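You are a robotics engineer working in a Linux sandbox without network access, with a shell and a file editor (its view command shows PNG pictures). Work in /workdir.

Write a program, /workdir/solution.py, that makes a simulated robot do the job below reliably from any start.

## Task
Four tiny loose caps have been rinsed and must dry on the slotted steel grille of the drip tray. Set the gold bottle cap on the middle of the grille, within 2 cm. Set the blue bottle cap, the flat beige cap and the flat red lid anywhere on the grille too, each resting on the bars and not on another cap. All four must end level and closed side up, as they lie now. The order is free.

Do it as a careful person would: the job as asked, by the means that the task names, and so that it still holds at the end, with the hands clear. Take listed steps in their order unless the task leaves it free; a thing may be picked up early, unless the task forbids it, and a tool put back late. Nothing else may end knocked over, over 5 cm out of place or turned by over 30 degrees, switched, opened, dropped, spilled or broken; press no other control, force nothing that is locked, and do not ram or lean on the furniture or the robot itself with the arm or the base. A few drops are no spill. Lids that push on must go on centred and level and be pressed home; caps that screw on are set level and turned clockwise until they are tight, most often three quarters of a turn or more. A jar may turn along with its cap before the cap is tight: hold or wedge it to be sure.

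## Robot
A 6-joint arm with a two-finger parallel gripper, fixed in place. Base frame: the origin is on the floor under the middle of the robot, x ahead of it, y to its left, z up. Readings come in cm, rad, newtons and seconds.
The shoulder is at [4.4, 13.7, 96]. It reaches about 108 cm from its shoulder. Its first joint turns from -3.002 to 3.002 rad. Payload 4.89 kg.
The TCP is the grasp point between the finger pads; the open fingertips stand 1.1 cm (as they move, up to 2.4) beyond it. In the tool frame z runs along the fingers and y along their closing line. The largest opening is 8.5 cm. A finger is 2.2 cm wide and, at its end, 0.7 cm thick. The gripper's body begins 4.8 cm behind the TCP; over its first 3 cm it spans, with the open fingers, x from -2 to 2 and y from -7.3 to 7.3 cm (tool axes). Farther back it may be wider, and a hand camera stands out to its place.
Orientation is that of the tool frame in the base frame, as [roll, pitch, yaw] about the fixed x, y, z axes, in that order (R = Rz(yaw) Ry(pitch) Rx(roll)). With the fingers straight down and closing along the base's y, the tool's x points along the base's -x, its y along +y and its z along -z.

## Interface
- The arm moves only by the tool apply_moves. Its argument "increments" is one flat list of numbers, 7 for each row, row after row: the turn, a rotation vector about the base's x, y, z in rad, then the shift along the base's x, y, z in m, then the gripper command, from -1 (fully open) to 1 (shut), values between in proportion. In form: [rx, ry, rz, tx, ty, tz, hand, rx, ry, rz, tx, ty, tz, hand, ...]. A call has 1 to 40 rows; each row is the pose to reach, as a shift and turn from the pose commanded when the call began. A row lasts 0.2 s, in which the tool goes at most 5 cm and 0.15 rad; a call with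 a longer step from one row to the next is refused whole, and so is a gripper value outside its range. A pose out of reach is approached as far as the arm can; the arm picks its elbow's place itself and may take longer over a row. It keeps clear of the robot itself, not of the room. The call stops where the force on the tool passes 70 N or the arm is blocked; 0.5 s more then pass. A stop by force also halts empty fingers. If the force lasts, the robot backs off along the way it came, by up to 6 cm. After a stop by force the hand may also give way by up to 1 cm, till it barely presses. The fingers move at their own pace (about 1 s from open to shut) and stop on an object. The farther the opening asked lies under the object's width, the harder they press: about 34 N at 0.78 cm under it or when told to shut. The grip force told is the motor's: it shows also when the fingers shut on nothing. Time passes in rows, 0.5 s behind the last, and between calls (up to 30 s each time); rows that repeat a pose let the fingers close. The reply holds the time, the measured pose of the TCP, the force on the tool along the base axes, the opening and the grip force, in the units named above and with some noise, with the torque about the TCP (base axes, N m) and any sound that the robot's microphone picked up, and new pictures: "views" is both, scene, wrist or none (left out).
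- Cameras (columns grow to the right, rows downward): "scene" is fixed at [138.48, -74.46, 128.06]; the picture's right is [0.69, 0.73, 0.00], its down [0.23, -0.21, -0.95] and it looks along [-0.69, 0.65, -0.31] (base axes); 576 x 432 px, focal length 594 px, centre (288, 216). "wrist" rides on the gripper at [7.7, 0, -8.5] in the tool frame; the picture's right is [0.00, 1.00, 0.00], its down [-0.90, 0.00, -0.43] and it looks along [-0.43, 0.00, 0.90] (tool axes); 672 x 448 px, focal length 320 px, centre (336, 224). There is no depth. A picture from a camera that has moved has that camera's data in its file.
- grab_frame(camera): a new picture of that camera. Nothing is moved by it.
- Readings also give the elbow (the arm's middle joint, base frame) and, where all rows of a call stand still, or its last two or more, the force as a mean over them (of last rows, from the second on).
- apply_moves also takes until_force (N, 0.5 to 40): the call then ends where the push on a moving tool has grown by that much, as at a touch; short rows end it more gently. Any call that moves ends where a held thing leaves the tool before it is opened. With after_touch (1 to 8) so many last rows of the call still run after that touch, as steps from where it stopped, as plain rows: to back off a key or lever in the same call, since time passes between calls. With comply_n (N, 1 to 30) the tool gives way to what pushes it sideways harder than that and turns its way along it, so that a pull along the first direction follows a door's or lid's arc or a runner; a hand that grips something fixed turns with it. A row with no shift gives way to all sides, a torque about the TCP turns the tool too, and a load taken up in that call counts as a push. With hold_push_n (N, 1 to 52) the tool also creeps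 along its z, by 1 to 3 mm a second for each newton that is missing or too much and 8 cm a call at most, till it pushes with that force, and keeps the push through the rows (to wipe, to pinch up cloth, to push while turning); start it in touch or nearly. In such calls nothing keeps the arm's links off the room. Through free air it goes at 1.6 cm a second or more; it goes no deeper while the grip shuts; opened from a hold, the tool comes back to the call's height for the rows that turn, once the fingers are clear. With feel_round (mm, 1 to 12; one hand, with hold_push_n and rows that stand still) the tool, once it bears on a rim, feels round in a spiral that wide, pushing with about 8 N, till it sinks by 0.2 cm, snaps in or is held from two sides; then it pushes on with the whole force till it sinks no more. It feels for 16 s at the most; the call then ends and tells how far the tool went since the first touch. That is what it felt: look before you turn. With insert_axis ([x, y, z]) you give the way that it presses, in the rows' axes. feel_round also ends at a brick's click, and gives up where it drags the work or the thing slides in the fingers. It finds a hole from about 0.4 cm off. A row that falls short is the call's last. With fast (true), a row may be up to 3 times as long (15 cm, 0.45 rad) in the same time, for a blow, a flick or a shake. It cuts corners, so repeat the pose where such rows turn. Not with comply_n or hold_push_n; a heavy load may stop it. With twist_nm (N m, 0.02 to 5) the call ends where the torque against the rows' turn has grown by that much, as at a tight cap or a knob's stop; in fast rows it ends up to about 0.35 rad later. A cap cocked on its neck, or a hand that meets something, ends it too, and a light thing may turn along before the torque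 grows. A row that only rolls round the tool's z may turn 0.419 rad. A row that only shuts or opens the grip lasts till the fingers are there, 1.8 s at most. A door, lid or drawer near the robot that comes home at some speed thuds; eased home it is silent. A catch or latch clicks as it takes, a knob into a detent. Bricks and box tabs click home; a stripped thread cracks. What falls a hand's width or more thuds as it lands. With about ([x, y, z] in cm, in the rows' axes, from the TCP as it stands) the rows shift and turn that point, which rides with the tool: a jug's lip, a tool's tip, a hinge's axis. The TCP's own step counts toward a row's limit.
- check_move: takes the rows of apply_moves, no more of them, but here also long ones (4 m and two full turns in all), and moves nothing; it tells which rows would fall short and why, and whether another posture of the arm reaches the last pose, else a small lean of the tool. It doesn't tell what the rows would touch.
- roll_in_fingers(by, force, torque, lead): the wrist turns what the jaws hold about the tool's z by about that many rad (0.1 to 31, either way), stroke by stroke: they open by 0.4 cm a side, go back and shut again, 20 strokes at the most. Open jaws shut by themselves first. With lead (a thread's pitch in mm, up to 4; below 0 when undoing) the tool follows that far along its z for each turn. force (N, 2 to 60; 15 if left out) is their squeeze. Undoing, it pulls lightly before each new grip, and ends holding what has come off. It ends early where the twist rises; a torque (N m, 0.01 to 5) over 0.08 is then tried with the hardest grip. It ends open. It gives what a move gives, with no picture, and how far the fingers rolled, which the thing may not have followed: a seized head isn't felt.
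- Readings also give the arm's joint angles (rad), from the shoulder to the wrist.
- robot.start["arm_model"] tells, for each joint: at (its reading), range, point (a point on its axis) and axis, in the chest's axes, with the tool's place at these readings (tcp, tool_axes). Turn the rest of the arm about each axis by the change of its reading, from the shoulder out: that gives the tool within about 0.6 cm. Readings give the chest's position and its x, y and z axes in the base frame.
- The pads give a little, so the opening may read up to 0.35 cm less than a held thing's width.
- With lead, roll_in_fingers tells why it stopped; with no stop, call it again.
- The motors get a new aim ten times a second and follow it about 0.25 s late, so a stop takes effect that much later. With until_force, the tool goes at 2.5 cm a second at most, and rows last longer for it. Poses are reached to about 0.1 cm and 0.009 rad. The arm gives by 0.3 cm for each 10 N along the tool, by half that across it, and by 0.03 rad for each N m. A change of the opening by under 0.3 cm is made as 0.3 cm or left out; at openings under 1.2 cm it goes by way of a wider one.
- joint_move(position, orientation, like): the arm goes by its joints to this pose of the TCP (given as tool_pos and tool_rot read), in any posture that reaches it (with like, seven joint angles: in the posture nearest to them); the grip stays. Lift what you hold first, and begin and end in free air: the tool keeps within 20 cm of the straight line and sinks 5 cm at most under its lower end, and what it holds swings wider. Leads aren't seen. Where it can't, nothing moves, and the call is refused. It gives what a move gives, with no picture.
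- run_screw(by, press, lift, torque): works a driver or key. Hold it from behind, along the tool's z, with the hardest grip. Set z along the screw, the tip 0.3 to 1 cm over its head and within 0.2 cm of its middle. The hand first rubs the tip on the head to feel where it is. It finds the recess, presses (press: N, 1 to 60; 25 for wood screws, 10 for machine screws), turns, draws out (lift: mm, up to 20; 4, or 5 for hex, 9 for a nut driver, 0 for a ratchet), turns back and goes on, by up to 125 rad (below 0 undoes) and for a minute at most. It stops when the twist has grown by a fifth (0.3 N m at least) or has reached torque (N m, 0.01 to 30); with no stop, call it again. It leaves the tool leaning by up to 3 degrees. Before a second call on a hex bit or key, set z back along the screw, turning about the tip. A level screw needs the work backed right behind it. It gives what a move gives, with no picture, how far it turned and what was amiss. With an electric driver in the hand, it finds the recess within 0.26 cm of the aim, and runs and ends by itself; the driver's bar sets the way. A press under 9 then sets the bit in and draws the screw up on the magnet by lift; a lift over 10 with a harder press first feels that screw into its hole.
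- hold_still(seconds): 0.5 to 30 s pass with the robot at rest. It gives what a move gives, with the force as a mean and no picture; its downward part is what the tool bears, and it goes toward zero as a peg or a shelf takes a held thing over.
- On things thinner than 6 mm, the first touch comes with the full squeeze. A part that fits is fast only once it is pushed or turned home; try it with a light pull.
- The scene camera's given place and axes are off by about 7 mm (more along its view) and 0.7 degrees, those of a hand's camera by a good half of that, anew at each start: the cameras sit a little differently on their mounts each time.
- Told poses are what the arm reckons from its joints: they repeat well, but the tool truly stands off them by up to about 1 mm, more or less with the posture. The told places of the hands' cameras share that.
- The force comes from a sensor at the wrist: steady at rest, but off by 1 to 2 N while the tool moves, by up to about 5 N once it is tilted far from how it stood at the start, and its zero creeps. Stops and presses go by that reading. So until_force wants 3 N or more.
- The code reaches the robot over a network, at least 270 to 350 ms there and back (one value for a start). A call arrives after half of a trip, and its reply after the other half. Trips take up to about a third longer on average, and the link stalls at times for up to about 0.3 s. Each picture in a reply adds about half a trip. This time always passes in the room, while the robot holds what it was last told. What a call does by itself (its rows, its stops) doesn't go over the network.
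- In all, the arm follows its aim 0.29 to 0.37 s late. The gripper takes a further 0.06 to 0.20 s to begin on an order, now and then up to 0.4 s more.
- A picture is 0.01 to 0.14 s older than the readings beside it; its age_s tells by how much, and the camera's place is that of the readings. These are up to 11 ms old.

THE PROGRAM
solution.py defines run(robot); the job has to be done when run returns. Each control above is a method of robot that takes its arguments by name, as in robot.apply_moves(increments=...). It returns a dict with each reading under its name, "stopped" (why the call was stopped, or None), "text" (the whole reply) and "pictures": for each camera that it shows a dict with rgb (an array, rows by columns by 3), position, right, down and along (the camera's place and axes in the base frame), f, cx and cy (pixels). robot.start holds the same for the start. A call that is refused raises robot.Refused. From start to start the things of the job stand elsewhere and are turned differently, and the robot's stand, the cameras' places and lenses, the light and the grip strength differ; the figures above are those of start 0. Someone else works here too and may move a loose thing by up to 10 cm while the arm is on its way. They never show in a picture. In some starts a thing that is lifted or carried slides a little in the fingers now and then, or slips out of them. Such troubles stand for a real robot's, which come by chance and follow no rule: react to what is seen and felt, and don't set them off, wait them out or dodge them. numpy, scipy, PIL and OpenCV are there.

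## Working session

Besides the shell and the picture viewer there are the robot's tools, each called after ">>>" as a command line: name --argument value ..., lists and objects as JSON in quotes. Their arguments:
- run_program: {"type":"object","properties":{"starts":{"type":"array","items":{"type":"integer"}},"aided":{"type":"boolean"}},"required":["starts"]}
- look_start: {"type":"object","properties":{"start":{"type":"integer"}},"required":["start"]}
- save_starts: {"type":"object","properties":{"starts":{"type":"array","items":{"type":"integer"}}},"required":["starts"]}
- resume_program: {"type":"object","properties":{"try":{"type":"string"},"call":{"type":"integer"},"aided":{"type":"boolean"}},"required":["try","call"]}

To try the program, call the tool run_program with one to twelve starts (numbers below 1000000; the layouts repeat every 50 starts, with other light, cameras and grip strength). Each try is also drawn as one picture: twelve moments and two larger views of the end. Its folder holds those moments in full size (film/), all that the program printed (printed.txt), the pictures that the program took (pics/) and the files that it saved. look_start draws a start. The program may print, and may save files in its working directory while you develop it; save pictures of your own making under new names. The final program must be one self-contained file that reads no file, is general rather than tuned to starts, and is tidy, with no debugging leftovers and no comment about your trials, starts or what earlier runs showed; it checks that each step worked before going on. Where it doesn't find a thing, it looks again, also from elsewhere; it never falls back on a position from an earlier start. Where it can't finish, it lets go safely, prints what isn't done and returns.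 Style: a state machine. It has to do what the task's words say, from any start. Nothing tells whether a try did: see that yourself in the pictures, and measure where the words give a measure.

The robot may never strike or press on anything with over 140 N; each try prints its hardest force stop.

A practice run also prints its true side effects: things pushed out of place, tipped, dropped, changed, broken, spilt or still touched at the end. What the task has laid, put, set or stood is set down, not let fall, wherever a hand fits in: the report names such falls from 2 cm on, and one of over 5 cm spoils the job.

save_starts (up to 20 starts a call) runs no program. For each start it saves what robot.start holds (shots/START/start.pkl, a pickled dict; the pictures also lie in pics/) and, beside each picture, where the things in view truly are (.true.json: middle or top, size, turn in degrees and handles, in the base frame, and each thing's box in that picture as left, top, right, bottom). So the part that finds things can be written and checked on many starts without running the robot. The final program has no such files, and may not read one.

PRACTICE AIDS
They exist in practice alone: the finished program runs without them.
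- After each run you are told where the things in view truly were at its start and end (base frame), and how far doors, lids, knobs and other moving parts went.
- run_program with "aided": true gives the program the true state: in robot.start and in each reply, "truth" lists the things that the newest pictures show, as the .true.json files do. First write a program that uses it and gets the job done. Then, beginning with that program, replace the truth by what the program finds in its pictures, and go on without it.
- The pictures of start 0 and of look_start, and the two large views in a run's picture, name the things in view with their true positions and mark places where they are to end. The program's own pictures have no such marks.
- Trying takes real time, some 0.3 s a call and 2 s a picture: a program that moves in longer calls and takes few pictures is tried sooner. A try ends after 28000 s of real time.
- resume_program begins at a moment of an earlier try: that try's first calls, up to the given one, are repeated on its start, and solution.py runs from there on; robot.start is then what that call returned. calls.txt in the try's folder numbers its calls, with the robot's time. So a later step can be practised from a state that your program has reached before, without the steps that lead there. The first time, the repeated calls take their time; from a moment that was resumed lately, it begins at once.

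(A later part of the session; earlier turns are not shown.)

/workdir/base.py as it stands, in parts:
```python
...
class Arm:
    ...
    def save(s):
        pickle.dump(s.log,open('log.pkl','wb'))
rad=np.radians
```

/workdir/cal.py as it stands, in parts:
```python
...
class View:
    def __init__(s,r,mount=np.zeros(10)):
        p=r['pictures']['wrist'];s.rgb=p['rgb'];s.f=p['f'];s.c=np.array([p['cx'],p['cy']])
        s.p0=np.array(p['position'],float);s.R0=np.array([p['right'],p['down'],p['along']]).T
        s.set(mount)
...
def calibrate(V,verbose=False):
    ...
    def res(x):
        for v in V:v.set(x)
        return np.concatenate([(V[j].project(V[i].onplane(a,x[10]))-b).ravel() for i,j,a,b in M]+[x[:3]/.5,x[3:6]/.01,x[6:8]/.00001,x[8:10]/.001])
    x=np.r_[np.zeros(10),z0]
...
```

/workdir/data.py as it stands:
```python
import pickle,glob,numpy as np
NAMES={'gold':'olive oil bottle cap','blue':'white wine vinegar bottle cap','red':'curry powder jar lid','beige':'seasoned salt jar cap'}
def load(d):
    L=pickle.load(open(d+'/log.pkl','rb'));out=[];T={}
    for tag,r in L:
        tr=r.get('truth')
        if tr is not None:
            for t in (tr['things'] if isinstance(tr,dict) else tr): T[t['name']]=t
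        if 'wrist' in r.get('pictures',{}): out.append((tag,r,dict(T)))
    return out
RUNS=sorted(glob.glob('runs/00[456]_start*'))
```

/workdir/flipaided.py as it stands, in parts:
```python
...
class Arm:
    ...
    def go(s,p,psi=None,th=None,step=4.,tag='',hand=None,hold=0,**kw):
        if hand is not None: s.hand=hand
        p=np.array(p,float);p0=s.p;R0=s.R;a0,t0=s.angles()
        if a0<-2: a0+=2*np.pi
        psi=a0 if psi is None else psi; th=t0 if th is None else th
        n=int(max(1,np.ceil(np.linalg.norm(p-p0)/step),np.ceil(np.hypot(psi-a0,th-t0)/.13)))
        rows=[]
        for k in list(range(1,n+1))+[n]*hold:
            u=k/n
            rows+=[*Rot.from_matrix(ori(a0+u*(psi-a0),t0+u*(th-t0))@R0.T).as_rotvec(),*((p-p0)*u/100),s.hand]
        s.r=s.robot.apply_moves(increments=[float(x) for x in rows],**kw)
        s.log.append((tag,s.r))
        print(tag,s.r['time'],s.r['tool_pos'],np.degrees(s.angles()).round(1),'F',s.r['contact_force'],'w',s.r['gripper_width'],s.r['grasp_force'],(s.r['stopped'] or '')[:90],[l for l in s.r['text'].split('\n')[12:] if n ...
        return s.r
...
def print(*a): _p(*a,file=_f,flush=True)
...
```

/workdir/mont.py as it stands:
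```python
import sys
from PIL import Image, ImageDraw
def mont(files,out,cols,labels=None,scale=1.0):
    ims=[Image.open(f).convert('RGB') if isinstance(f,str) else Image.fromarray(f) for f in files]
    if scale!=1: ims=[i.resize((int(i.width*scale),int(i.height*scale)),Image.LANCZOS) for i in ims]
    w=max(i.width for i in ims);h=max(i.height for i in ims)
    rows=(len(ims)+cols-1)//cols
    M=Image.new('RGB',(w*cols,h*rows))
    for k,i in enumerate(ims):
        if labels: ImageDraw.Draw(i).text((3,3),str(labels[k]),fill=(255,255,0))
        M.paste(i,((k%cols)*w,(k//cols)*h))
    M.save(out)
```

View /workdir/v/a.png

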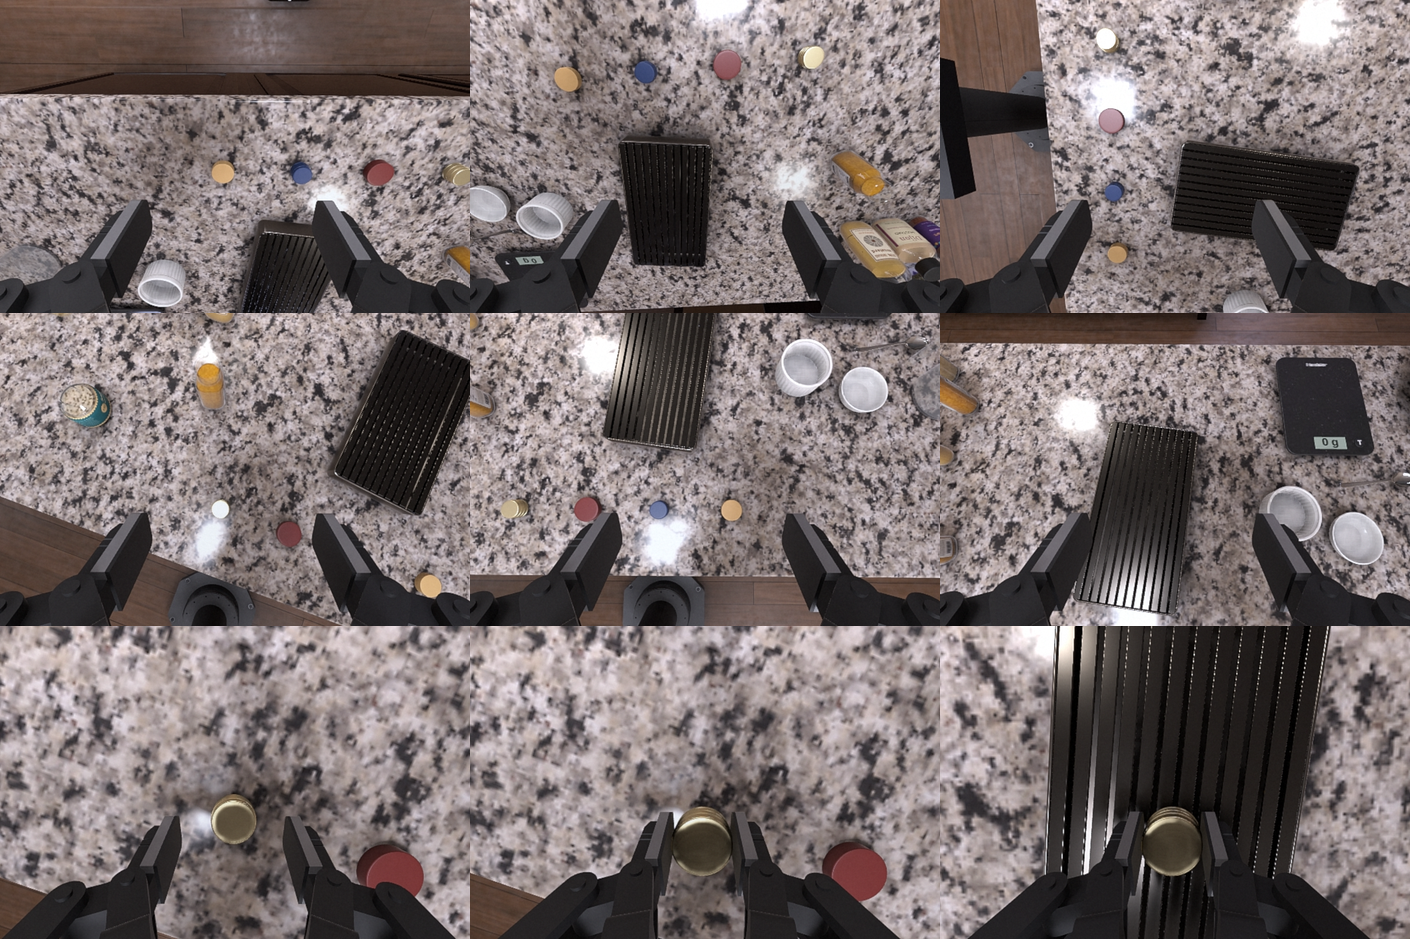

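```bash
mkdir -p /workdir/parts; cd /workdir; cat > parts/1_head.py <<'E'
"""Set four bottle caps, closed side up, on the grille of the drip tray.

Lengths are in cm and angles in rad, in the robot's base frame. The hand's attitude is
given by its heading (the way its camera side faces) and its tilt (how far the fingers
lean forward from straight down).
"""
import itertools
from dataclasses import dataclass, replace

import cv2
import numpy as np
from scipy import ndimage
from scipy.optimize import least_squares, minimize
from scipy.spatial.transform import Rotation

deg = np.radians
UP = np.array([0.0, 0.0, 1.0])

CAP_SIZES = {"gold": (1.65, 2.2), "blue": (1.62, 2.0), "red": (2.22, 1.4), "beige": (1.87, 1.3)}
TRAY_HALF = np.array([15.5, 8.3])
TRAY_HEIGHT = 3.7
FULL_OPENING = 8.5


def ramp(value, low, high):
    return np.clip((value - low) / (high - low), 0.0, 1.0)


def direction(angle):
    return np.stack([np.cos(angle), np.sin(angle), np.zeros_like(angle)], axis=-1)


def distance(a, b):
    return np.linalg.norm(np.asarray(a)[..., :2] - np.asarray(b)[..., :2], axis=-1)


def at_height(points, z):
    points = np.asarray(points, float)
    return np.concatenate([points[..., :2], np.full_like(points[..., :1], z)], axis=-1)


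# ---------------------------------------------------------------------- things

@dataclass
class Cap:
    name: str
    foot: np.ndarray            # the point of the surface under its middle
    axis: float = None          # heading of its axis if it lies on its side
    score: float = 0.0          # how well its outline matches the pictures

    @property
    def radius(self):
        return CAP_SIZES[self.name][0]

    @property
    def height(self):
        """How tall it is as it lies."""
        return CAP_SIZES[self.name][1] if self.axis is None else 2 * self.radius

    @property
    def middle(self):
        return self.foot + UP * self.height / 2

    def hull(self):
        """Points on its two rims."""
        radius, length = CAP_SIZES[self.name]
        ring = radius * direction(np.linspace(0, 2 * np.pi, 32, endpoint=False))
        points = np.vstack([ring + UP * length / 2, ring - UP * length / 2])
        if self.axis is not None:
            points = Rotation.from_euler("yz", [np.pi / 2, self.axis]).apply(points)
        return self.middle + points


@dataclass
class Tray:
    foot: np.ndarray
    yaw: float
    score: float = 0.0

    @property
    def top(self):
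        return self.foot[2] + TRAY_HEIGHT

    @property
    def axes(self):
        return direction(self.yaw + np.array([0.0, np.pi / 2]))

    def point(self, along_across):
        """The point of the grille at these offsets from its middle."""
        return at_height(self.foot + np.asarray(along_across) @ self.axes, self.top)

    def inset(self, points):
        """How far inside the rim the points lie; below zero outside it."""
        local = (np.asarray(points)[..., :2] - self.foot[:2]) @ self.axes[:, :2].T
        return (TRAY_HALF - np.abs(local)).min(axis=-1)

    def hull(self):
        corners = self.point(TRAY_HALF * [[1, 1], [1, -1], [-1, -1], [-1, 1]])
        return np.vstack([corners, corners - UP * TRAY_HEIGHT])


E
cat > parts/2_see.py <<'E'
# ---------------------------------------------------------------------- seeing

class View:
    """A wrist picture and the pose of the camera that took it."""

    def __init__(self, reply):
        picture = reply["pictures"]["wrist"]
        self.rgb = np.ascontiguousarray(picture["rgb"], np.uint8)
        self.grey = cv2.cvtColor(self.rgb, cv2.COLOR_RGB2GRAY)
        self.focal = picture["f"]
        self.centre = np.array([picture["cx"], picture["cy"]]) - 0.25
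        self.told_place = np.array(picture["position"], float)
        self.told_axes = np.array([picture["right"], picture["down"], picture["along"]]).T
        self.place, self.axes = self.told_place, self.told_axes
        self.opening = reply["gripper_width"]
        self.maps = {}

    def remount(self, mount):
        """Correct the told pose by a shift and a turn in the camera's own axes."""
        self.place = self.told_place + self.told_axes @ mount[:3]
        self.axes = self.told_axes @ Rotation.from_rotvec(mount[3:6]).as_matrix()

    def project(self, points):
        local = (points - self.place) @ self.axes
        return self.centre + self.focal * local[..., :2] / np.maximum(local[..., 2:], 1e-3)

    def rays(self, pixels):
        return np.c_[(pixels - self.centre) / self.focal, np.ones(len(pixels))] @ self.axes.T

    def cast(self, points, z):
        """Where the sight lines through the points meet the level z."""
        rays = points - self.place
        return self.place + rays * (z - self.place[2]) / np.minimum(rays[..., 2:], -1e-3)

    def sample(self, image, points):
        """The image's values at a 2-D array of points, and which of them are in sight."""
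        pixels = np.clip(self.project(points), -1e4, 1e4).astype(np.float32)
        across, below = np.moveaxis((pixels - self.centre) / self.focal, -1, 0)
        rows, columns = self.grey.shape
        inside = ((pixels >= 0) & (pixels <= [columns - 1, rows - 1])).all(axis=-1)
        by_finger = (below > 0.09 + 0.009 * self.opening) & (np.abs(across) > self.opening / 26)
        values = cv2.remap(image, pixels, None, cv2.INTER_LINEAR)
        return values, inside & ~by_finger & (below < 0.62)

    def chroma(self):
        logs = np.log(cv2.GaussianBlur(self.rgb.astype(np.float32), (0, 0), 0.7) + 10)
        return logs[..., :2] - logs[..., 1:]

    def classify(self, cast, brightness):
        """Rate each pixel, from 0 to 1, for each thing's colour, relative to the worktop's."""
        redder, yellower = np.moveaxis(self.chroma() - cast.astype(np.float32), -1, 0)
        light = self.grey.astype(np.float32) / np.float32(brightness)
        yellow = (ramp(yellower - 0.6 * redder, 0.07, 0.14) * ramp(yellower, 0.6, 0.45)
                  * ramp(redder, -0.25, -0.15) * ramp(light, 0.15, 0.3))
        glare = 0.5 * ramp(self.rgb.min(axis=-1).astype(np.float32), *self.rgb.max() * np.float32([0.8, 0.9]))
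        self.maps = {
            "yellow": np.maximum(yellow, glare),
            "red": ramp(redder - np.maximum(yellower, 0), 0.08, 0.2),
            "blue": ramp(-yellower + np.minimum(redder - yellower + 0.1, 0), 0.12, 0.22),
            "tray": ramp(light, 0.6, 0.35),
            "warmth": redder + yellower,
        }


COLOURS = {"gold": "yellow", "beige": "yellow", "red": "red", "blue": "blue"}
GRID_STEP = 0.25
GRID = np.stack(np.meshgrid(np.arange(30, 130, GRID_STEP), np.arange(-65, 60, GRID_STEP),
                            indexing="ij"), axis=-1)


def calibrate(views):
    """Find the camera's mounting error and the worktop's height from the stone's speckles."""
    sift = cv2.SIFT_create(1500)
    features = [sift.detectAndCompute(view.grey, None) for view in views]
    pairs = []
    for (a, (keys_a, marks_a)), (b, (keys_b, marks_b)) in itertools.combinations(zip(views, features), 2):
        if min(len(keys_a), len(keys_b)) < 8:
            continue
        matches = [best for best, second in cv2.BFMatcher().knnMatch(marks_a, marks_b, k=2)
                   if best.distance < 0.7 * second.distance]
        if len(matches) < 8:
            continue
        pixels_a = np.array([keys_a[match.queryIdx].pt for match in matches])
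        pixels_b = np.array([keys_b[match.trainIdx].pt for match in matches])
        start_a, start_b = a.cast(a.place + a.rays(pixels_a), 0), b.cast(b.place + b.rays(pixels_b), 0)
        gap = (start_a - start_b)[:, :2]
        closing = ((a.place - start_a) / a.place[2] - (b.place - start_b) / b.place[2])[:, :2]
        z = -(gap * closing).sum(axis=1) / np.maximum((closing ** 2).sum(axis=1), 1e-9)
        sound = ((np.linalg.norm(gap + closing * z[:, None], axis=1) < 2.5)
                 & (z < a.place[2] - 15) & (z > a.place[2] - 70) & (distance(pixels_a, pixels_b) > 5))
        pairs.append((a, b, pixels_a[sound], pixels_b[sound], z[sound]))
    if sum(len(pair[-1]) for pair in pairs) < 100:
        return None
    level = np.median(np.concatenate([pair[-1] for pair in pairs]))
    pairs = [(a, b, in_a[abs(z - level) < 5], in_b[abs(z - level) < 5]) for a, b, in_a, in_b, z in pairs]

    def errors(guess):
        for view in views:
            view.remount(guess)
        misses = [(b.project(a.cast(a.place + a.rays(in_a), guess[6])) - in_b).ravel()
                  for a, b, in_a, in_b in pairs]
        return np.concatenate(misses + [guess[:3] / 0.5, guess[3:6] / 0.01])

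    guess = np.r_[np.zeros(6), level]
    for tolerance in (3.0, 0.5):
        guess = least_squares(errors, guess, loss="cauchy", f_scale=tolerance,
                              x_scale=[1, 1, 1, 0.02, 0.02, 0.02, 1]).x
    return guess[:6], guess[6]


def bare_worktop(views, level):
    """For each view, the grid cells where its speckles agree with another view's."""
    def smooth(image):
        return cv2.blur(image, (7, 7))

    textures = []
    for view in views:
        image, seen = view.sample(view.grey.astype(np.float32), at_height(GRID, level))
        texture = cv2.GaussianBlur(image, (0, 0), 0.7) - cv2.GaussianBlur(image, (0, 0), 2.5)
        textures.append((texture, np.sqrt(smooth(texture ** 2) + 4.0), seen))
    bare = np.zeros((len(views),) + GRID.shape[:2], bool)
    for i, j in itertools.combinations(range(len(views)), 2):
        (a, size_a, seen_a), (b, size_b, seen_b) = textures[i], textures[j]
        agree = (smooth(a * b) > 0.7 * size_a * size_b) & seen_a & seen_b
        bare[[i, j]] |= ndimage.binary_opening(agree, iterations=4)
    return bare


def worktop_colour(views, bare, level):
    """The worktop's colour cast and brightness, against which all colours are judged."""
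    points = at_height(GRID, level)
    cast = np.concatenate([view.sample(view.chroma(), points)[0][cells] for view, cells in zip(views, bare)])
    light = np.concatenate([view.sample(view.grey, points)[0][cells] for view, cells in zip(views, bare)])
    return np.median(cast, axis=0), np.median(light)


def outline_score(views, colour, hull, band):
    """How much more of the colour lies just inside a convex thing's outline than just outside."""
    level = hull[:, 2].max()
    offsets = band * np.array([0.15, 0.4, 0.7, 1.0])
    total, count = 0.0, 0
    for view in views:
        corners = cv2.convexHull(view.cast(hull, level)[:, :2].astype(np.float32))[:, 0].astype(float)
        edges = np.roll(corners, -1, axis=0) - corners
        lengths = np.linalg.norm(edges, axis=1) + 1e-9
        ends = np.cumsum(lengths)
        stations = (np.arange(96) + 0.5) / 96 * ends[-1]
        edge = np.searchsorted(ends, stations)
        along = edges[edge] / lengths[edge, None]
        border = corners[edge] + along * (stations - ends[edge] + lengths[edge])[:, None]
        outward = along[:, ::-1] * [1, -1]
        points = border[:, None] + outward[:, None] * np.r_[-offsets, offsets][:, None]
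        values, seen = view.sample(view.maps[colour], at_height(points, level))
        values = values[seen.all(axis=1)]
        total += (values[:, :4] - values[:, 4:]).sum() / 4
        count += len(values)
    return total / max(count, 48)


def maximise(score, start, steps):
    simplex = np.vstack([start, start + np.diag(steps)])
    result = minimize(lambda guess: -score(guess), start, method="Nelder-Mead",
                      options={"initial_simplex": simplex, "xatol": 0.01, "fatol": 1e-3, "maxfev": 120})
    return result.x, -result.fun


def top_view(views, colour, level):
    """The colour's mean rating over all views, laid out on the grid at this level."""
    samples = [view.sample(view.maps[colour], at_height(GRID, level)) for view in views]
    count = sum(seen.astype(np.float32) for _, seen in samples)
    return sum(values * seen for values, seen in samples) / np.maximum(count, 1), count


def fit_tray(views, tray):
    def moved(guess):
        return Tray(np.r_[guess[:2], tray.foot[2]], guess[2] / 10)

    guess = np.r_[tray.foot[:2], tray.yaw * 10]
    for band in (3.0, 1.0):
        guess, score = maximise(lambda g: outline_score(views, "tray", moved(g).hull(), band),
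                                guess, [band / 3] * 3)
    return replace(moved(guess), score=score)


def find_tray(views, bare, level):
    """The tray: a dark rectangle of its size with bare worktop round it."""
    dark, _ = top_view(views, "tray", level + TRAY_HEIGHT)
    evidence = cv2.resize(np.float32(dark + 0.5 - bare.any(axis=0)), None, fx=0.25, fy=0.25,
                          interpolation=cv2.INTER_AREA)
    offsets = np.stack(np.meshgrid(np.arange(-22, 23), np.arange(-22, 23), indexing="ij"), axis=-1)
    guesses = []
    for yaw in deg(np.arange(0, 180, 5)):
        inset = Tray(np.zeros(3), yaw).inset(offsets)
        inside, around = inset > 0, (inset < -1) & (inset > -4)
        match = cv2.filter2D(evidence, -1, inside / inside.sum() - 0.5 * around / around.sum())
        cell = np.unravel_index(match.argmax(), match.shape)
        guesses.append((match.max(), Tray(at_height(GRID[4 * cell[0] + 2, 4 * cell[1] + 2], level), yaw)))
    tray = fit_tray(views, max(guesses, key=lambda guess: guess[0])[1])
    return tray if tray.score > 0.3 else None


def fit_cap(views, cap):
    def moved(guess):
        return replace(cap, foot=np.r_[guess[:2], cap.foot[2]], axis=None if cap.axis is None else guess[2])

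    guess = cap.foot[:2] if cap.axis is None else np.r_[cap.foot[:2], cap.axis]
    for band in (1.2, 0.45):
        guess, score = maximise(lambda g: outline_score(views, COLOURS[cap.name], moved(g).hull(), band),
                                guess, [band / 3] * len(guess))
    return replace(moved(guess), score=score)


def fit_posture(views, name, foot):
    """The cap at about this place, lying flat or on its side as its outline shows."""
    flat = fit_cap(views, Cap(name, foot))
    trials = [Cap(name, flat.foot, axis) for axis in deg(np.arange(0, 180, 30))]
    rolled = fit_cap(views, max(trials, key=lambda cap: outline_score(views, COLOURS[name], cap.hull(), 1.0)))
    return rolled if rolled.score > flat.score + 0.02 else flat


def colour_spots(views, colour, tray):
    """The likeliest places, on the worktop or the grille, of a small thing of this colour."""
    on_tray = tray.inset(GRID) > 0
    match = np.zeros(GRID.shape[:2])
    for floor, cells in ((tray.foot[2], ~on_tray), (tray.top, on_tray)):
        rating, count = top_view(views, colour, floor + 1.5)
        blob = cv2.GaussianBlur(rating, (0, 0), 0.8 / GRID_STEP) - cv2.GaussianBlur(rating, (0, 0), 3 / GRID_STEP)
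        match += blob * cells * (count >= 2)
    peaks = np.argwhere((match == ndimage.maximum_filter(match, 11)) & (match > 0.2))
    peaks = sorted(map(tuple, peaks), key=lambda cell: -match[cell])[:6]
    return [at_height(GRID[cell], tray.top if on_tray[cell] else tray.foot[2]) for cell in peaks]


def warmth(views, cap):
    """How far the cap's colour lies toward orange: beige is warmer than gold."""
    points = (cap.middle + 0.6 * (cap.hull() - cap.middle))[None]
    samples = [view.sample(view.maps["warmth"], points) for view in views]
    return np.median(np.concatenate([values[seen] for values, seen in samples]))


def find_caps(views, tray):
    spots = {colour: colour_spots(views, colour, tray) for colour in set(COLOURS.values())}
    fits = [fit_posture(views, name, foot) for name in CAP_SIZES for foot in spots[COLOURS[name]]]
    return fits
E
cat > build.sh <<'E'
cat parts/[0-9]_*.py > sol.py
E
sh build.sh
cat > t1.py <<'E'
import sys,time,pickle,numpy as np
from sol import *
import data
from multiprocessing import Pool
cv2.setNumThreads(1)
def one(d):
    D=data.load(d);t=time.time()
    V=[View(r) for tag,r,T in D if tag[0]=='v'];T=D[6][2]
    mount,level=calibrate(V)
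    for v in V:v.remount(mount)
    t1=time.time()
    bare=bare_worktop(V,level);col=worktop_colour(V,bare,level)
    for v in V:v.classify(*col)
    t2=time.time()
    tray=find_tray(V,bare,level);t3=time.time()
    tt=T['drip tray'];out=f"{d} z {level:.2f} cast {col[0].round(2)} {col[1]} tray err {(tray.foot[:2]-tt['centre'][:2]).round(2)} {(np.degrees(tray.yaw)-tt['yaw']+90)%180-90:.1f} sc {tray.score:.2f}"
    F=find_caps(V,tray);t4=time.time()
    out+=f' T {t1-t:.1f} {t2-t1:.1f} {t3-t2:.1f} {t4-t3:.1f}'
    rec=[]
    for c in F:
        who=[n for n in data.NAMES if distance(c.foot,T[data.NAMES[n]]['centre'])<1.5]
        who=who[0] if who else None
        e=c.foot[:2]-T[data.NAMES[who]]['centre'][:2] if who else c.foot[:2]
        rec.append((d,c.name,who,e,c.score,c.axis,warmth(V,c)))
    return out,rec,(d,mount,level,col,tray)
if __name__=='__main__':
    R=Pool(8).map(one,data.RUNS)
    for o,_,_ in R:print(o)
    pickle.dump({c[0]:c[1:] for _,_,c in R},open('cal2.pkl','wb'))
    rec=[x for _,r,_ in R for x in r]
    for n in data.NAMES:
        for who in list(data.NAMES)+[None]:
            q=[x for x in rec if x[1]==n and x[2]==who]
            if q: print(n,'on',who,len(q),'score',np.percentile([x[4] for x in q],[0,10,50,100]).round(2),'warm',np.percentile([x[6] for x in q],[0,50,100]).round(2),'side',sum(x[5] is not None for x in q),'err',np.abs([x[3] for x in q]).max(0).round(2))
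    for x in rec:
        if x[2] is None and x[4]>.3: print(x)
E
nproc; time python t1.py
```

```text
2multiprocessing.pool.RemoteTraceback: 
"""
Traceback (most recent call last):
  File "/workdir/t1.py", line 16, in one
    tt=T['drip tray'];out=f"{d} z {level:.2f} cast {col[0].round(2)} {col[1]} tray err {(tray.foot[:2]-tt['centre'][:2]).round(2)} {(np.degrees(tray.yaw)-tt['yaw']+90)%180-90:.1f} sc {tray.score:.2f}"
                                                                                         ^^^^^^^^^
AttributeError: 'NoneType' object has no attribute 'foot'
"""

The above exception was the direct cause of the following exception:

Traceback (most recent call last):
  File "/workdir/t1.py", line 27, in <module>
    R=Pool(8).map(one,data.RUNS)
AttributeError: 'NoneType' object has no attribute 'foot'

real	1m27.202s
user	2m49.546s
sys	0m1.748s
```

```bash
cd /workdir; cat > prep.py <<'E'
import pickle,numpy as np,os,data
from sol import *
cv2.setNumThreads(1)
def prep(d):
    D=data.load(d)
    C=pickle.load(open('cal.pkl','rb'))
    V=[View(r) for tag,r,T in D if tag[0]=='v']
    x=C[d] if d in C else None
    mount,level=(x[:6],x[10]) if x is not None else calibrate(V)
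    for v in V:v.remount(mount)
    bare=bare_worktop(V,level);col=worktop_colour(V,bare,level)
    for v in V:v.classify(*col)
    def mk(r):
        v=View(r);v.remount(mount);v.classify(*col);return v
    return D,V,level,bare,mk
E
cat > t2.py <<'E'
from prep import *
from mont import mont
import time
ims=[];lab=[]
for d in data.RUNS[:27:2]:
    t=time.time();D,V,level,bare,mk=prep(d);t1=time.time()
    dark,_=top_view(V,'tray',level+3.7)
    tt=D[6][2]['drip tray'];tr=Tray(at_height(tt['centre'],level),deg(tt['yaw']))
    f=find_tray(V,bare,level)
    print(d,round(t1-t,1),round(time.time()-t1,1),f,fit_tray(V,tr),tt['centre'],tt['yaw'])
    im=np.dstack([dark*255,bare.sum(0)*40,bare.any(0)*100]).astype(np.uint8)[::-1,::-1]
    ims.append(np.ascontiguousarray(im));lab.append(d)
mont(ims,'v/a.png',5,lab,scale=.6)
E
python t2.py
```

```text
runs/004_start0 0.5 0.4 Tray(foot=array([100.85422935, -13.32904533,  92.96214433]), yaw=np.float64(1.0311126724849384), score=np.float64(0.5424290895462036)) Tray(foot=array([100.80584233, -13.40446333,  92.96214433]), yaw=np.float64(1.025161506752374), score=np.float64(0.5413889288902283)) [101.2, -13.6, 94.8] 59.0
runs/004_start20 0.6 0.4 Tray(foot=array([107.85693606, -12.0168286 ,  92.87517094]), yaw=np.float64(3.075371043974097), score=np.float64(0.5319043397903442)) Tray(foot=array([107.85465091, -12.03703216,  92.87517094]), yaw=np.float64(-0.0677241696226942), score=np.float64(0.5317499041557312)) [107.5, -11.9, 94.8] -4.0
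runs/005_start10 0.5 0.4 Tray(foot=array([86.88772757,  2.73630956, 92.7323681 ]), yaw=np.float64(1.4497331313844506), score=np.float64(0.47923189401626587)) Tray(foot=array([87.27215758,  2.83499314, 92.7323681 ]), yaw=np.float64(1.4153931987415704), score=np.float64(0.46827468276023865)) [87.3, 2.8, 94.8] 83.0
runs/005_start12 0.5 0.4 Tray(foot=array([107.47022391,  -8.61123526,  93.05939296]), yaw=np.float64(0.8085416702059263), score=np.float64(0.5322574973106384)) Tray(foot=array([107.47036388,  -8.61700041,  93.05939296]), yaw=np.float64(0.8082300493746747), score=np.float64(0.5321942567825317)) [107.4, -8.3, 94.8] 47.0
runs/005_start3 0.5 0.4 Tray(foot=array([94.79203373, -7.59695422, 92.74131261]), yaw=np.float64(1.130670717718442), score=np.float64(0.548656702041626)) Tray(foot=array([95.01982273, -7.66503001, 92.74131261]), yaw=np.float64(-2.012463722698313), score=np.float64(0.54505854845047)) [95.1, -7.7, 94.8] -115.0
runs/005_start5 0.4 0.3 Tray(foot=array([ 83.37886268, -14.82946474,  92.83311242]), yaw=np.float64(2.7412562497123227), score=np.float64(0.579262912273407)) Tray(foot=array([ 83.37712237, -14.82522086,  92.83311242]), yaw=np.float64(-0.3998788833154845), score=np.float64(0.5792267322540283)) [83.7, -14.5, 94.8] -23.0
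runs/005_start7 0.5 0.4 Tray(foot=array([ 87.33871068, -14.39214058,  92.90272895]), yaw=np.float64(3.0069561450532993), score=np.float64(0.4994884729385376)) Tray(foot=array([ 87.41173119, -14.22717874,  92.90272895]), yaw=np.float64(2.9962611075679897), score=np.float64(0.4920502007007599)) [87.7, -14.3, 94.8] 172.0
runs/005_start9 0.5 0.4 Tray(foot=array([ 94.54441145, -18.2754203 ,  92.9266688 ]), yaw=np.float64(2.7511862113417935), score=np.float64(0.5621711611747742)) Tray(foot=array([ 94.54104267, -18.27887506,  92.9266688 ]), yaw=np.float64(-0.39084991544038833), score=np.float64(0.5620893836021423)) [94.3, -18.1, 94.8] -22.0
runs/006_start14 0.5 0.4 Tray(foot=array([102.40400174,  -8.33308932,  92.89660836]), yaw=np.float64(0.9249241989198506), score=np.float64(0.5164296627044678)) Tray(foot=array([102.40043987,  -8.33999467,  92.89660836]), yaw=np.float64(-2.2171191490751028), score=np.float64(0.5164221525192261)) [102.3, -8.6, 94.8] -127.0
runs/006_start16 0.5 0.4 Tray(foot=array([ 95.84654138, -18.86585673,  92.95541379]), yaw=np.float64(2.8767349377340734), score=np.float64(0.5169505476951599)) Tray(foot=array([ 96.42083689, -18.9564288 ,  92.95541379]), yaw=np.float64(2.874316222764316), score=np.float64(0.5223108530044556)) [96.2, -18.6, 94.8] 165.0
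runs/006_start19 0.5 0.4 Tray(foot=array([84.37708173, -2.70716708, 93.300088  ]), yaw=np.float64(1.8043377444989026), score=np.float64(0.48947662115097046)) Tray(foot=array([84.37547004, -2.71082331, 93.300088  ]), yaw=np.float64(1.8044965372336257), score=np.float64(0.489295095205307)) [84.8, -2.6, 94.8] 102.0
runs/006_start22 0.4 0.4 Tray(foot=array([105.12774676,  -5.10904269,  92.92641591]), yaw=np.float64(0.03387147798246258), score=np.float64(0.5335730910301208)) Tray(foot=array([105.12334392,  -5.08040157,  92.92641591]), yaw=np.float64(0.03347602480638664), score=np.float64(0.5337790250778198)) [104.8, -4.9, 94.8] 2.0
runs/006_start24 0.5 0.4 Tray(foot=array([108.39677002,  -4.98293393,  92.60058492]), yaw=np.float64(0.720169777898818), score=np.float64(0.5176429748535156)) Tray(foot=array([108.47382782,  -5.09054458,  92.60058492]), yaw=np.float64(0.732012054104872), score=np.float64(0.5140287280082703)) [108.5, -5.2, 94.8] 41.0
runs/006_start26 0.5 0.4 Tray(foot=array([ 92.08311129, -17.19021158,  92.52515781]), yaw=np.float64(2.254928609066279), score=np.float64(0.6013992428779602)) Tray(foot=array([ 92.11176762, -17.2123824 ,  92.52515781]), yaw=np.float64(-0.8866019112255824), score=np.float64(0.60121089220047)) [91.8, -17.1, 94.8] -51.0
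```

View /workdir/v/a.png

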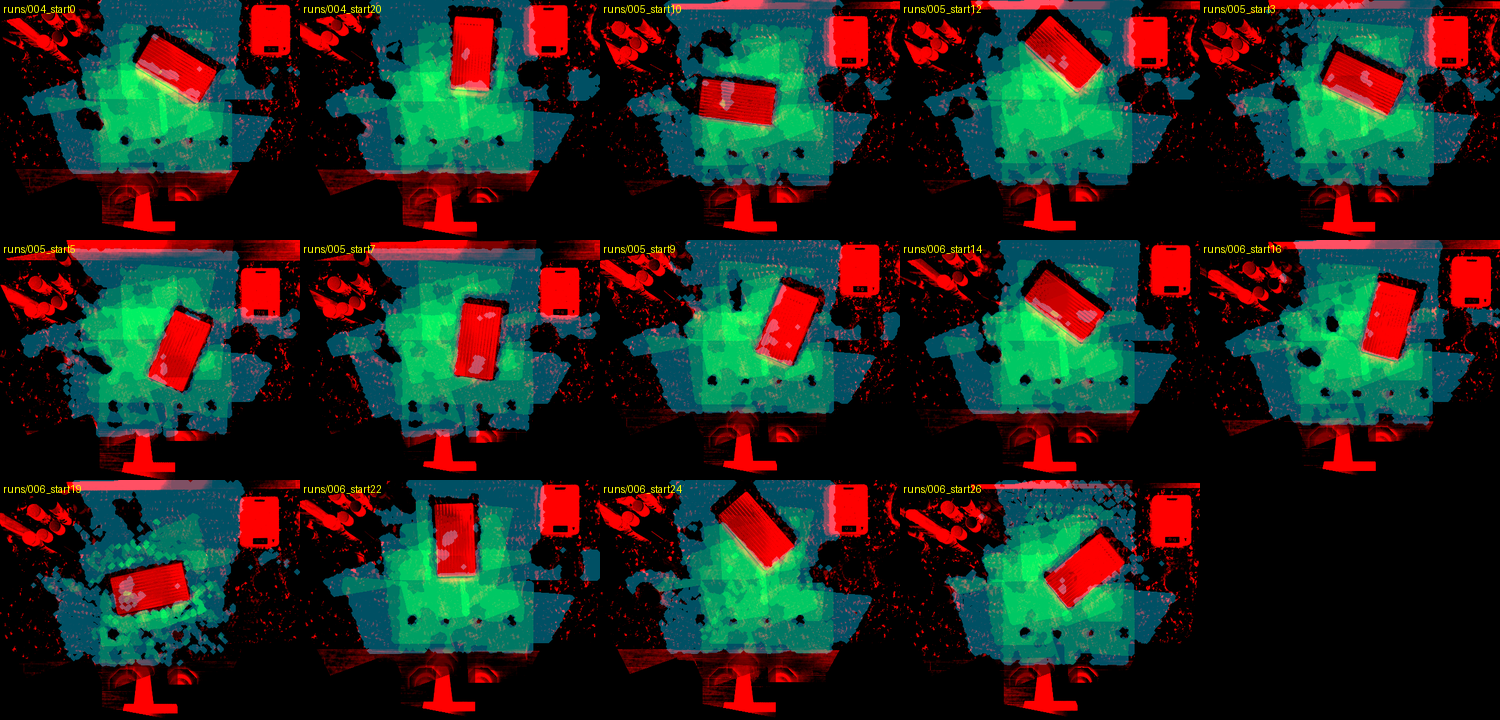

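```bash
cd /workdir; cat > recal.py <<'E'
import pickle,glob,data,numpy as np
from sol import *
C={}
for d in data.RUNS+glob.glob('runs/007*'):
    D=data.load(d);V=[View(r) for tag,r,T in D if tag[0]=='v']
    m,l=calibrate(V);C[d]=np.r_[m,0,0,0,0,l];print(d,m[:3].round(2),np.degrees(m[3:]).round(2),round(l,2))
pickle.dump(C,open('cal.pkl','wb'))
E
python recal.py
python - <<'E'
import re
s=open('/workdir/parts/2_see.py').read()
s=s.replace("""        textures.append((texture, np.sqrt(smooth(texture ** 2) + 4.0), seen))
""","""        weak, strong = np.moveaxis(np.sort(cv2.cornerEigenValsAndVecs(texture, 9, 3)[..., :2]), -1, 0)
        textures.append((texture, np.sqrt(smooth(texture ** 2) + 4.0), seen & (weak > 0.12 * strong)))
""")
open('/workdir/parts/2_see.py','w').write(s)
E
sh build.sh
cat > t2.py <<'E'
from prep import *
from mont import mont
import time
ims=[];lab=[]
for d in data.RUNS:
    t=time.time();D,V,level,bare,mk=prep(d);t1=time.time()
    dark,_=top_view(V,'tray',level+3.7)
    tt=D[6][2]['drip tray'];tr=Tray(at_height(tt['centre'],level),deg(tt['yaw']))
    f=find_tray(V,bare,level);g=fit_tray(V,tr)
    print(d,f and ((f.foot-tr.foot)[:2].round(2),round(f.score,2)),(g.foot-tr.foot)[:2].round(2),round(g.score,2))
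    im=np.dstack([dark*255,bare.sum(0)*40,bare.any(0)*100]).astype(np.uint8)[::-1,::-1]
    ims.append(np.ascontiguousarray(im));lab.append(d)
mont(ims,'v/a.png',6,lab,scale=.5)
E
python t2.py
```

```text
runs/004_start0 [-0.05 -0.17  0.04] [0.23 0.14 0.06] 92.96
runs/004_start17 [ 0.54 -0.31  0.59] [-0.22  0.17 -0.45] 92.97
runs/004_start20 [ 0.07  0.54 -0.07] [ 0.35  0.11 -0.32] 92.88
runs/005_start1 [ 0.01  0.09 -0.58] [ 0.41 -0.39 -0.3 ] 92.81
runs/005_start10 [0.22 0.32 0.53] [-0.02  0.08 -0.28] 92.73
runs/005_start11 [0.36 0.05 0.18] [ 0.06 -0.11 -0.26] 92.93
runs/005_start12 [ 0.42 -0.01  0.33] [ 0.01 -0.11  0.05] 93.06
runs/005_start2 [-0.14 -0.17  1.02] [-0.18  0.03 -0.13] 93.04
runs/005_start3 [ 0.24 -0.18 -0.29] [-0.11 -0.07  0.09] 92.74
runs/005_start4 [-0.35  0.34 -0.11] [-0.33 -0.24 -0.31] 92.8
runs/005_start5 [-0.29 -0.22 -0.29] [ 0.33 -0.33 -0.22] 92.83
runs/005_start6 [0.16 0.06 0.06] [-0.25  0.13  0.13] 93.07
runs/005_start7 [ 0.08 -0.23  0.29] [-0.33  0.15 -0.37] 92.9
runs/005_start8 [-0.03 -0.2   0.09] [-0.3   0.21  0.01] 92.91
runs/005_start9 [0.29 0.16 0.26] [-0.15 -0.22  0.  ] 92.93
runs/006_start13 [0.15 0.11 0.22] [ 0.12  0.07 -0.04] 93.07
runs/006_start14 [ 0.03 -0.07 -0.27] [-0.33  0.19 -0.12] 92.9
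runs/006_start15 [ 0.08 -0.08  0.72] [-0.01 -0.13 -0.06] 92.63
runs/006_start16 [-0.03 -0.13 -0.03] [ 0.06 -0.03 -0.69] 92.96
runs/006_start18 [-0.23 -0.52  0.64] [ 0.14  0.14 -0.25] 92.53
runs/006_start19 [-0.21  0.08 -1.74] [ 0.07  0.19 -0.46] 93.33
runs/006_start21 [-0.32 -0.44  0.48] [-0.18 -0.18  0.11] 92.82
runs/006_start22 [ 0.19 -0.16 -0.72] [-0.06  0.42 -0.23] 92.93
runs/006_start23 [-0.34  0.09 -0.22] [ 0.14 -0.23  0.04] 92.68
runs/006_start24 [-0.39  0.09  0.15] [0.16 0.59 0.2 ] 92.6
runs/006_start25 [-0.02 -0.02 -0.32] [0.31 0.04 0.48] 93.01
runs/006_start26 [0.26 0.51 0.72] [-0.12 -0.31 -0.32] 92.53
runs/007_start22 [ 0.19 -0.16 -0.71] [-0.05  0.42 -0.24] 92.89
runs/007_start20 [ 0.06  0.53 -0.11] [ 0.33  0.12 -0.3 ] 92.97
runs/004_start0 (array([-0.32,  0.28]), np.float64(0.54)) [-0.33  0.27] 0.54
runs/004_start17 (array([-0.04,  0.23]), np.float64(0.49)) [0.11 0.09] 0.49
runs/004_start20 (array([ 0.36, -0.12]), np.float64(0.53)) [ 0.36 -0.12] 0.53
runs/005_start1 (array([-0.38,  0.02]), np.float64(0.53)) [-0.38  0.04] 0.52
runs/005_start10 (array([-0.41, -0.07]), np.float64(0.48)) [-0.42 -0.06] 0.48
runs/005_start11 (array([0.17, 0.01]), np.float64(0.5)) [0.18 0.02] 0.5
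runs/005_start12 (array([ 0.07, -0.32]), np.float64(0.53)) [ 0.06 -0.3 ] 0.53
runs/005_start2 (array([ 0.23, -0.23]), np.float64(0.56)) [ 0.21 -0.26] 0.56
runs/005_start3 (array([-0.32,  0.07]), np.float64(0.55)) [-0.08  0.03] 0.55
runs/005_start4 (array([-0.25, -0.16]), np.float64(0.56)) [-0.24 -0.16] 0.56
runs/005_start5 (array([-0.16, -0.39]), np.float64(0.58)) [-0.32 -0.33] 0.58
runs/005_start6 (array([-0.54, -0.22]), np.float64(0.48)) [-0.38 -0.23] 0.48
runs/005_start7 (array([-0.36, -0.11]), np.float64(0.5)) [-0.37 -0.07] 0.5
runs/005_start8 (array([-0.01, -0.21]), np.float64(0.58)) [-0.02 -0.21] 0.58
runs/005_start9 (array([-0.06, -0.07]), np.float64(0.55)) [ 0.24 -0.17] 0.56
runs/006_start13 (array([-0.44,  0.06]), np.float64(0.57)) [ 0.04 -0.19] 0.56
runs/006_start14 (array([0.1 , 0.25]), np.float64(0.52)) [0.09 0.27] 0.52
runs/006_start15 (array([ 0.41, -0.16]), np.float64(0.63)) [ 0.41 -0.16] 0.63
runs/006_start16 (array([-0.32, -0.22]), np.float64(0.52)) [ 0.22 -0.35] 0.52
runs/006_start18 (array([0.12, 0.03]), np.float64(0.51)) [-0.15  0.02] 0.51
runs/006_start19 (array([-0.39, -0.  ]), np.float64(0.49)) [-0.38  0.  ] 0.49
runs/006_start21 (array([ 0.25, -0.23]), np.float64(0.54)) [ 0.25 -0.26] 0.54
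runs/006_start22 (array([ 0.34, -0.18]), np.float64(0.53)) [ 0.32 -0.18] 0.53
runs/006_start23 (array([0.37, 0.04]), np.float64(0.57)) [ 0.33 -0.03] 0.57
runs/006_start24 (array([-0.09,  0.21]), np.float64(0.52)) [-0.08  0.22] 0.52
runs/006_start25 (array([-0.3 ,  0.16]), np.float64(0.59)) [-0.3   0.16] 0.59
runs/006_start26 (array([ 0.3, -0.1]), np.float64(0.6)) [ 0.28 -0.08] 0.6
```

View /workdir/v/a.png

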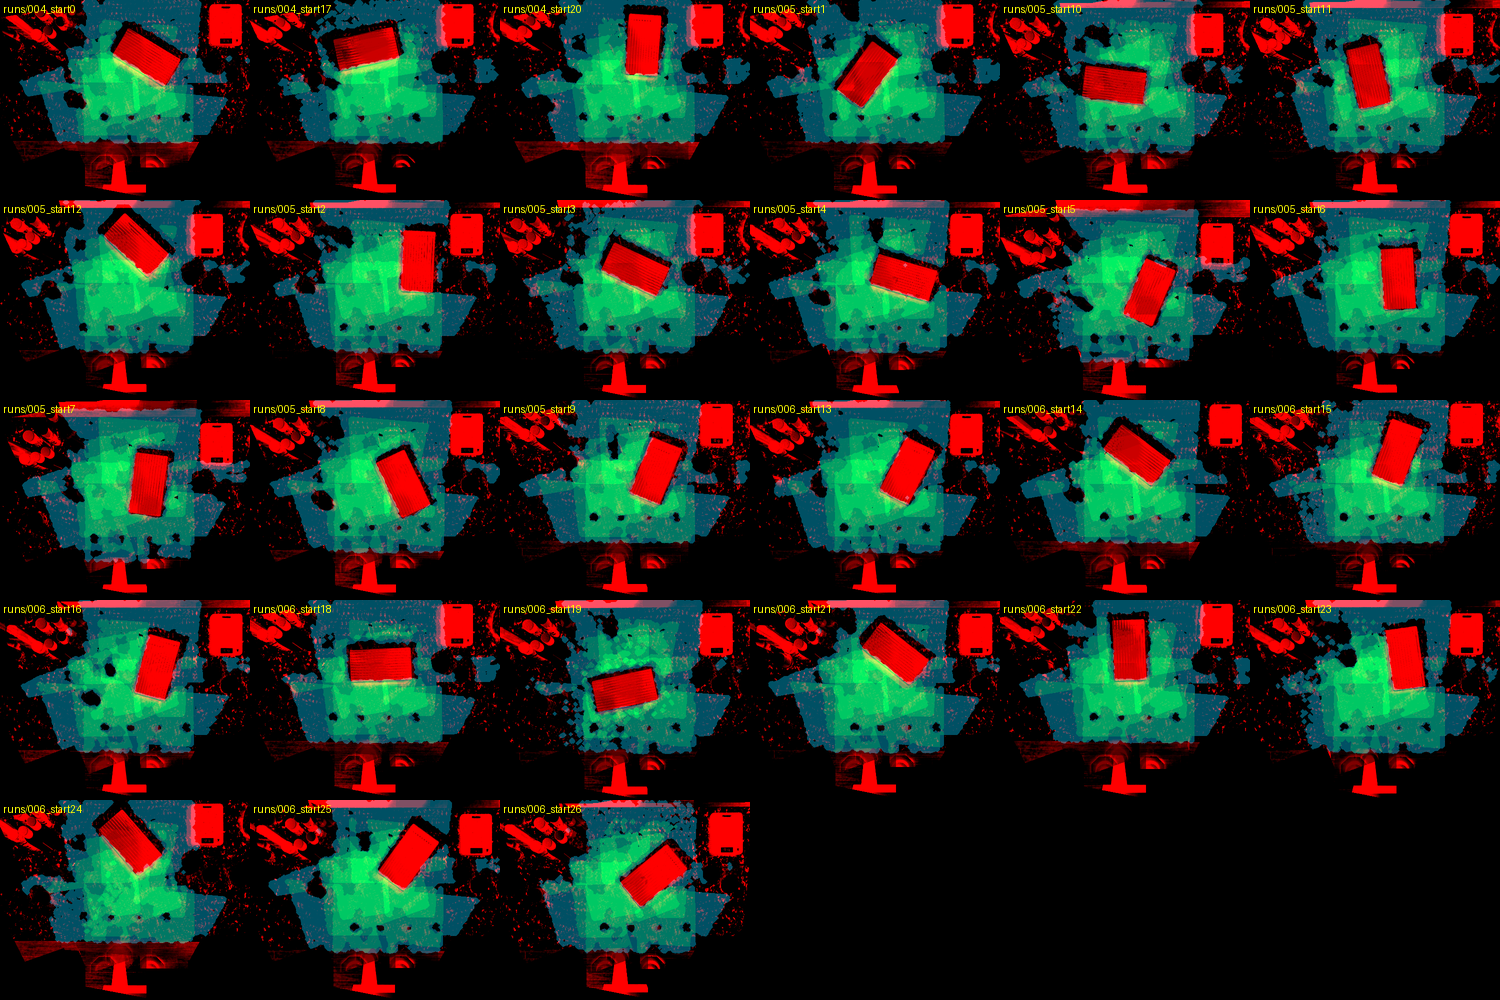

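```bash
cd /workdir; sed -e 's/x\[6:8\]\/.00001,x\[8:10\]\/.001/x[6:8]\/FK,x[8:10]\/CC/' -e 's/^PP=3/FK=np.array([1e-5,1e-5]);CC=.001/' cal.py > cal3.py; cat > t3.py <<'E'
import cal3,data,numpy as np
for d in ['runs/006_start19','runs/006_start26','runs/006_start18','runs/006_start24','runs/006_start15','runs/005_start10','runs/004_start0','runs/005_start3']:
    D=data.load(d);print(d,[round(r['pictures']['wrist']['age_s'],2) for t,r,T in D[1:7]],D[1][1]['pictures']['wrist']['f'])
    for fk,cc in (([1e-5,1e-5],.001),([1e-5,.1],.001),([.02,.1],.001),([.02,.1],3)):
        cal3.FK=np.array(fk);cal3.CC=cc
        cal3.calibrate([cal3.View(r) for t,r,T in D if t[0]=='v'],True)
E
python t3.py
```

```text
runs/006_start19 [0.11, 0.12, 0.12, 0.12, 0.12, 0.12] 320.3
[-0.18  0.21 -1.7 ] [-0.04  0.16 -0.45] z 91.5 [-0.0000e+00 -1.5000e-03 -0.0000e+00  1.6254e+00] 93.3 3712 med 0.53
[-0.18  0.21 -1.7 ] [-0.04  0.16 -0.45] z 91.5 [-0.0000e+00 -1.5000e-03 -0.0000e+00  1.6292e+00] 93.3 3712 med 0.53
[-0.2   0.27 -1.34] [-0.03  0.19 -0.46] z 91.5 [-9.0000e-03 -1.3000e-03 -0.0000e+00  2.0324e+00] 93.356 3712 med 0.5
[-0.32  0.27 -1.43] [-0.05  0.17 -0.45] z 91.5 [-7.5000e-03 -1.4000e-03 -9.6390e-01  2.0463e+00] 93.374 3712 med 0.49
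runs/006_start26 [0.13, 0.11, 0.14, 0.1, 0.13, 0.14] 320.3
[0.25 0.51 0.76] [-0.12 -0.31 -0.32] z 92.84 [-0.     -0.0014 -0.     -0.    ] 92.525 4535 med 0.38
[0.24 0.52 0.93] [-0.1  -0.29 -0.32] z 92.84 [-0.0042 -0.0015 -0.     -0.    ] 92.537 4535 med 0.38
[0.24 0.52 0.93] [-0.1  -0.29 -0.32] z 92.84 [-0.0043 -0.0015 -0.     -0.    ] 92.537 4535 med 0.38
[0.16 0.5  0.86] [-0.08 -0.3  -0.32] z 92.84 [-0.0028 -0.0015 -0.6882 -0.3102] 92.54 4535 med 0.38
runs/006_start18 [0.05, 0.04, 0.04, 0.04, 0.03, 0.04] 320.3
[-0.23 -0.53  0.97] [ 0.13  0.14 -0.25] z 93.48 [-0.0081  0.     -0.      0.    ] 92.551 4209 med 0.19
[-0.23 -0.52  0.63] [ 0.14  0.13 -0.25] z 93.48 [-0.      0.0006 -0.     -0.    ] 92.527 4209 med 0.2
[-0.23 -0.54  0.96] [ 0.12  0.13 -0.25] z 93.48 [-0.0081  0.0006 -0.      0.    ] 92.546 4209 med 0.19
[-0.24 -0.46  1.02] [ 0.11  0.13 -0.25] z 93.48 [-9.700e-03  6.000e-04 -9.940e-02  6.322e-01] 92.551 4209 med 0.18
runs/006_start24 [0.11, 0.14, 0.11, 0.13, 0.11, 0.12] 320.3
[-0.39  0.09  0.17] [0.15 0.58 0.19] z 92.64 [-0.     -0.0009 -0.     -0.    ] 92.601 4620 med 0.36
[-0.39  0.09  0.17] [0.15 0.58 0.19] z 92.64 [-0.     -0.0009 -0.     -0.    ] 92.601 4620 med 0.36
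[-0.38  0.1   0.42] [0.17 0.57 0.2 ] z 92.64 [-0.0064 -0.0012 -0.      0.    ] 92.629 4620 med 0.36
[-0.41  0.11  0.41] [0.17 0.57 0.2 ] z 92.64 [-0.0063 -0.0011 -0.2142  0.1143] 92.639 4620 med 0.36
runs/006_start15 [0.11, 0.11, 0.1, 0.1, 0.09, 0.09] 320.3
[ 0.08 -0.08  0.72] [-0.01 -0.13 -0.06] z 93.42 [-0.  0. -0.  0.] 92.627 4717 med 0.26
[ 0.08 -0.08  0.72] [-0.01 -0.13 -0.06] z 93.42 [-0.      0.0002 -0.      0.    ] 92.626 4717 med 0.26
[ 0.08 -0.07  0.95] [ 0.   -0.13 -0.06] z 93.42 [-0.0061  0.0003  0.      0.    ] 92.654 4717 med 0.25
[0.12 0.01 1.04] [-0.02 -0.12 -0.06] z 93.42 [-8.000e-03  2.000e-04  3.509e-01  7.102e-01] 92.647 4717 med 0.24
runs/005_start10 [0.07, 0.1, 0.09, 0.08, 0.08, 0.09] 320.3
[0.22 0.32 0.53] [-0.02  0.08 -0.28] z 93.16 [ 0.  0. -0.  0.] 92.732 3852 med 0.35
[0.21 0.33 0.49] [-0.02  0.09 -0.28] z 93.16 [ 0.      0.0011 -0.      0.    ] 92.741 3852 med 0.35
[0.21 0.41 0.58] [-0.06  0.09 -0.28] z 93.16 [-0.002   0.001  -0.      0.8762] 92.738 3852 med 0.34
[0.1  0.41 0.55] [-0.06  0.09 -0.28] z 93.16 [-0.0018  0.001  -0.8043  0.842 ] 92.757 3852 med 0.33
runs/004_start0 [0.03, 0.03, 0.02, 0.02, 0.05, 0.05] 320.3
[-0.05 -0.17  0.04] [0.23 0.14 0.06] z 93.44 [-0. -0.  0. -0.] 92.962 4632 med 0.18
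[-0.06 -0.17  0.05] [0.23 0.14 0.06] z 93.44 [-0.     -0.0005  0.     -0.    ] 92.966 4632 med 0.18
[-0.06 -0.17  0.07] [0.23 0.14 0.06] z 93.44 [-0.0006 -0.0005  0.     -0.    ] 92.967 4632 med 0.18
[-0.01 -0.28 -0.02] [0.26 0.14 0.07] z 93.44 [ 1.6000e-03 -5.0000e-04  3.7790e-01 -1.0171e+00] 92.961 4632 med 0.17
runs/005_start3 [0.1, 0.08, 0.09, 0.1, 0.1, 0.1] 320.3
[ 0.24 -0.18 -0.29] [-0.11 -0.07  0.09] z 92.53 [ 0. -0.  0.  0.] 92.741 4427 med 0.38
[ 0.24 -0.18 -0.25] [-0.11 -0.07  0.08] z 92.53 [ 0.     -0.0012  0.      0.    ] 92.739 4427 med 0.36
[ 0.25 -0.19 -0.3 ] [-0.12 -0.08  0.08] z 92.53 [ 0.0013 -0.0012  0.      0.    ] 92.734 4427 med 0.36
[ 0.27 -0.17 -0.27] [-0.13 -0.07  0.08] z 92.53 [ 0.0007 -0.0012  0.2376  0.1859] 92.73 4427 med 0.36
```

```bash
cd /workdir; cat base.py > solution.py; cat >> solution.py <<'E'
_f=open('trace.txt','w');_p=print
def print(*a): _p(*a,file=_f,flush=True)
def run(robot):
    a=Arm(robot)
    def go(*x,**k): return a.go(*x,hold=3,views='wrist',**k)
    try:
        go([66,-5,124],rad(175),0,tag='v0')
        go([72,-5,124],rad(90),rad(15),tag='v1')
        go([62,12,124],rad(20),rad(32),tag='v2')
        go([62,-22,124],rad(-10),rad(32),tag='v3')
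        go([84,-20,124],rad(-5),rad(40),tag='v4')
        go([84,4,124],rad(15),rad(40),tag='v5')
    finally:
        a.save()
E
```

```text
(no output)
```

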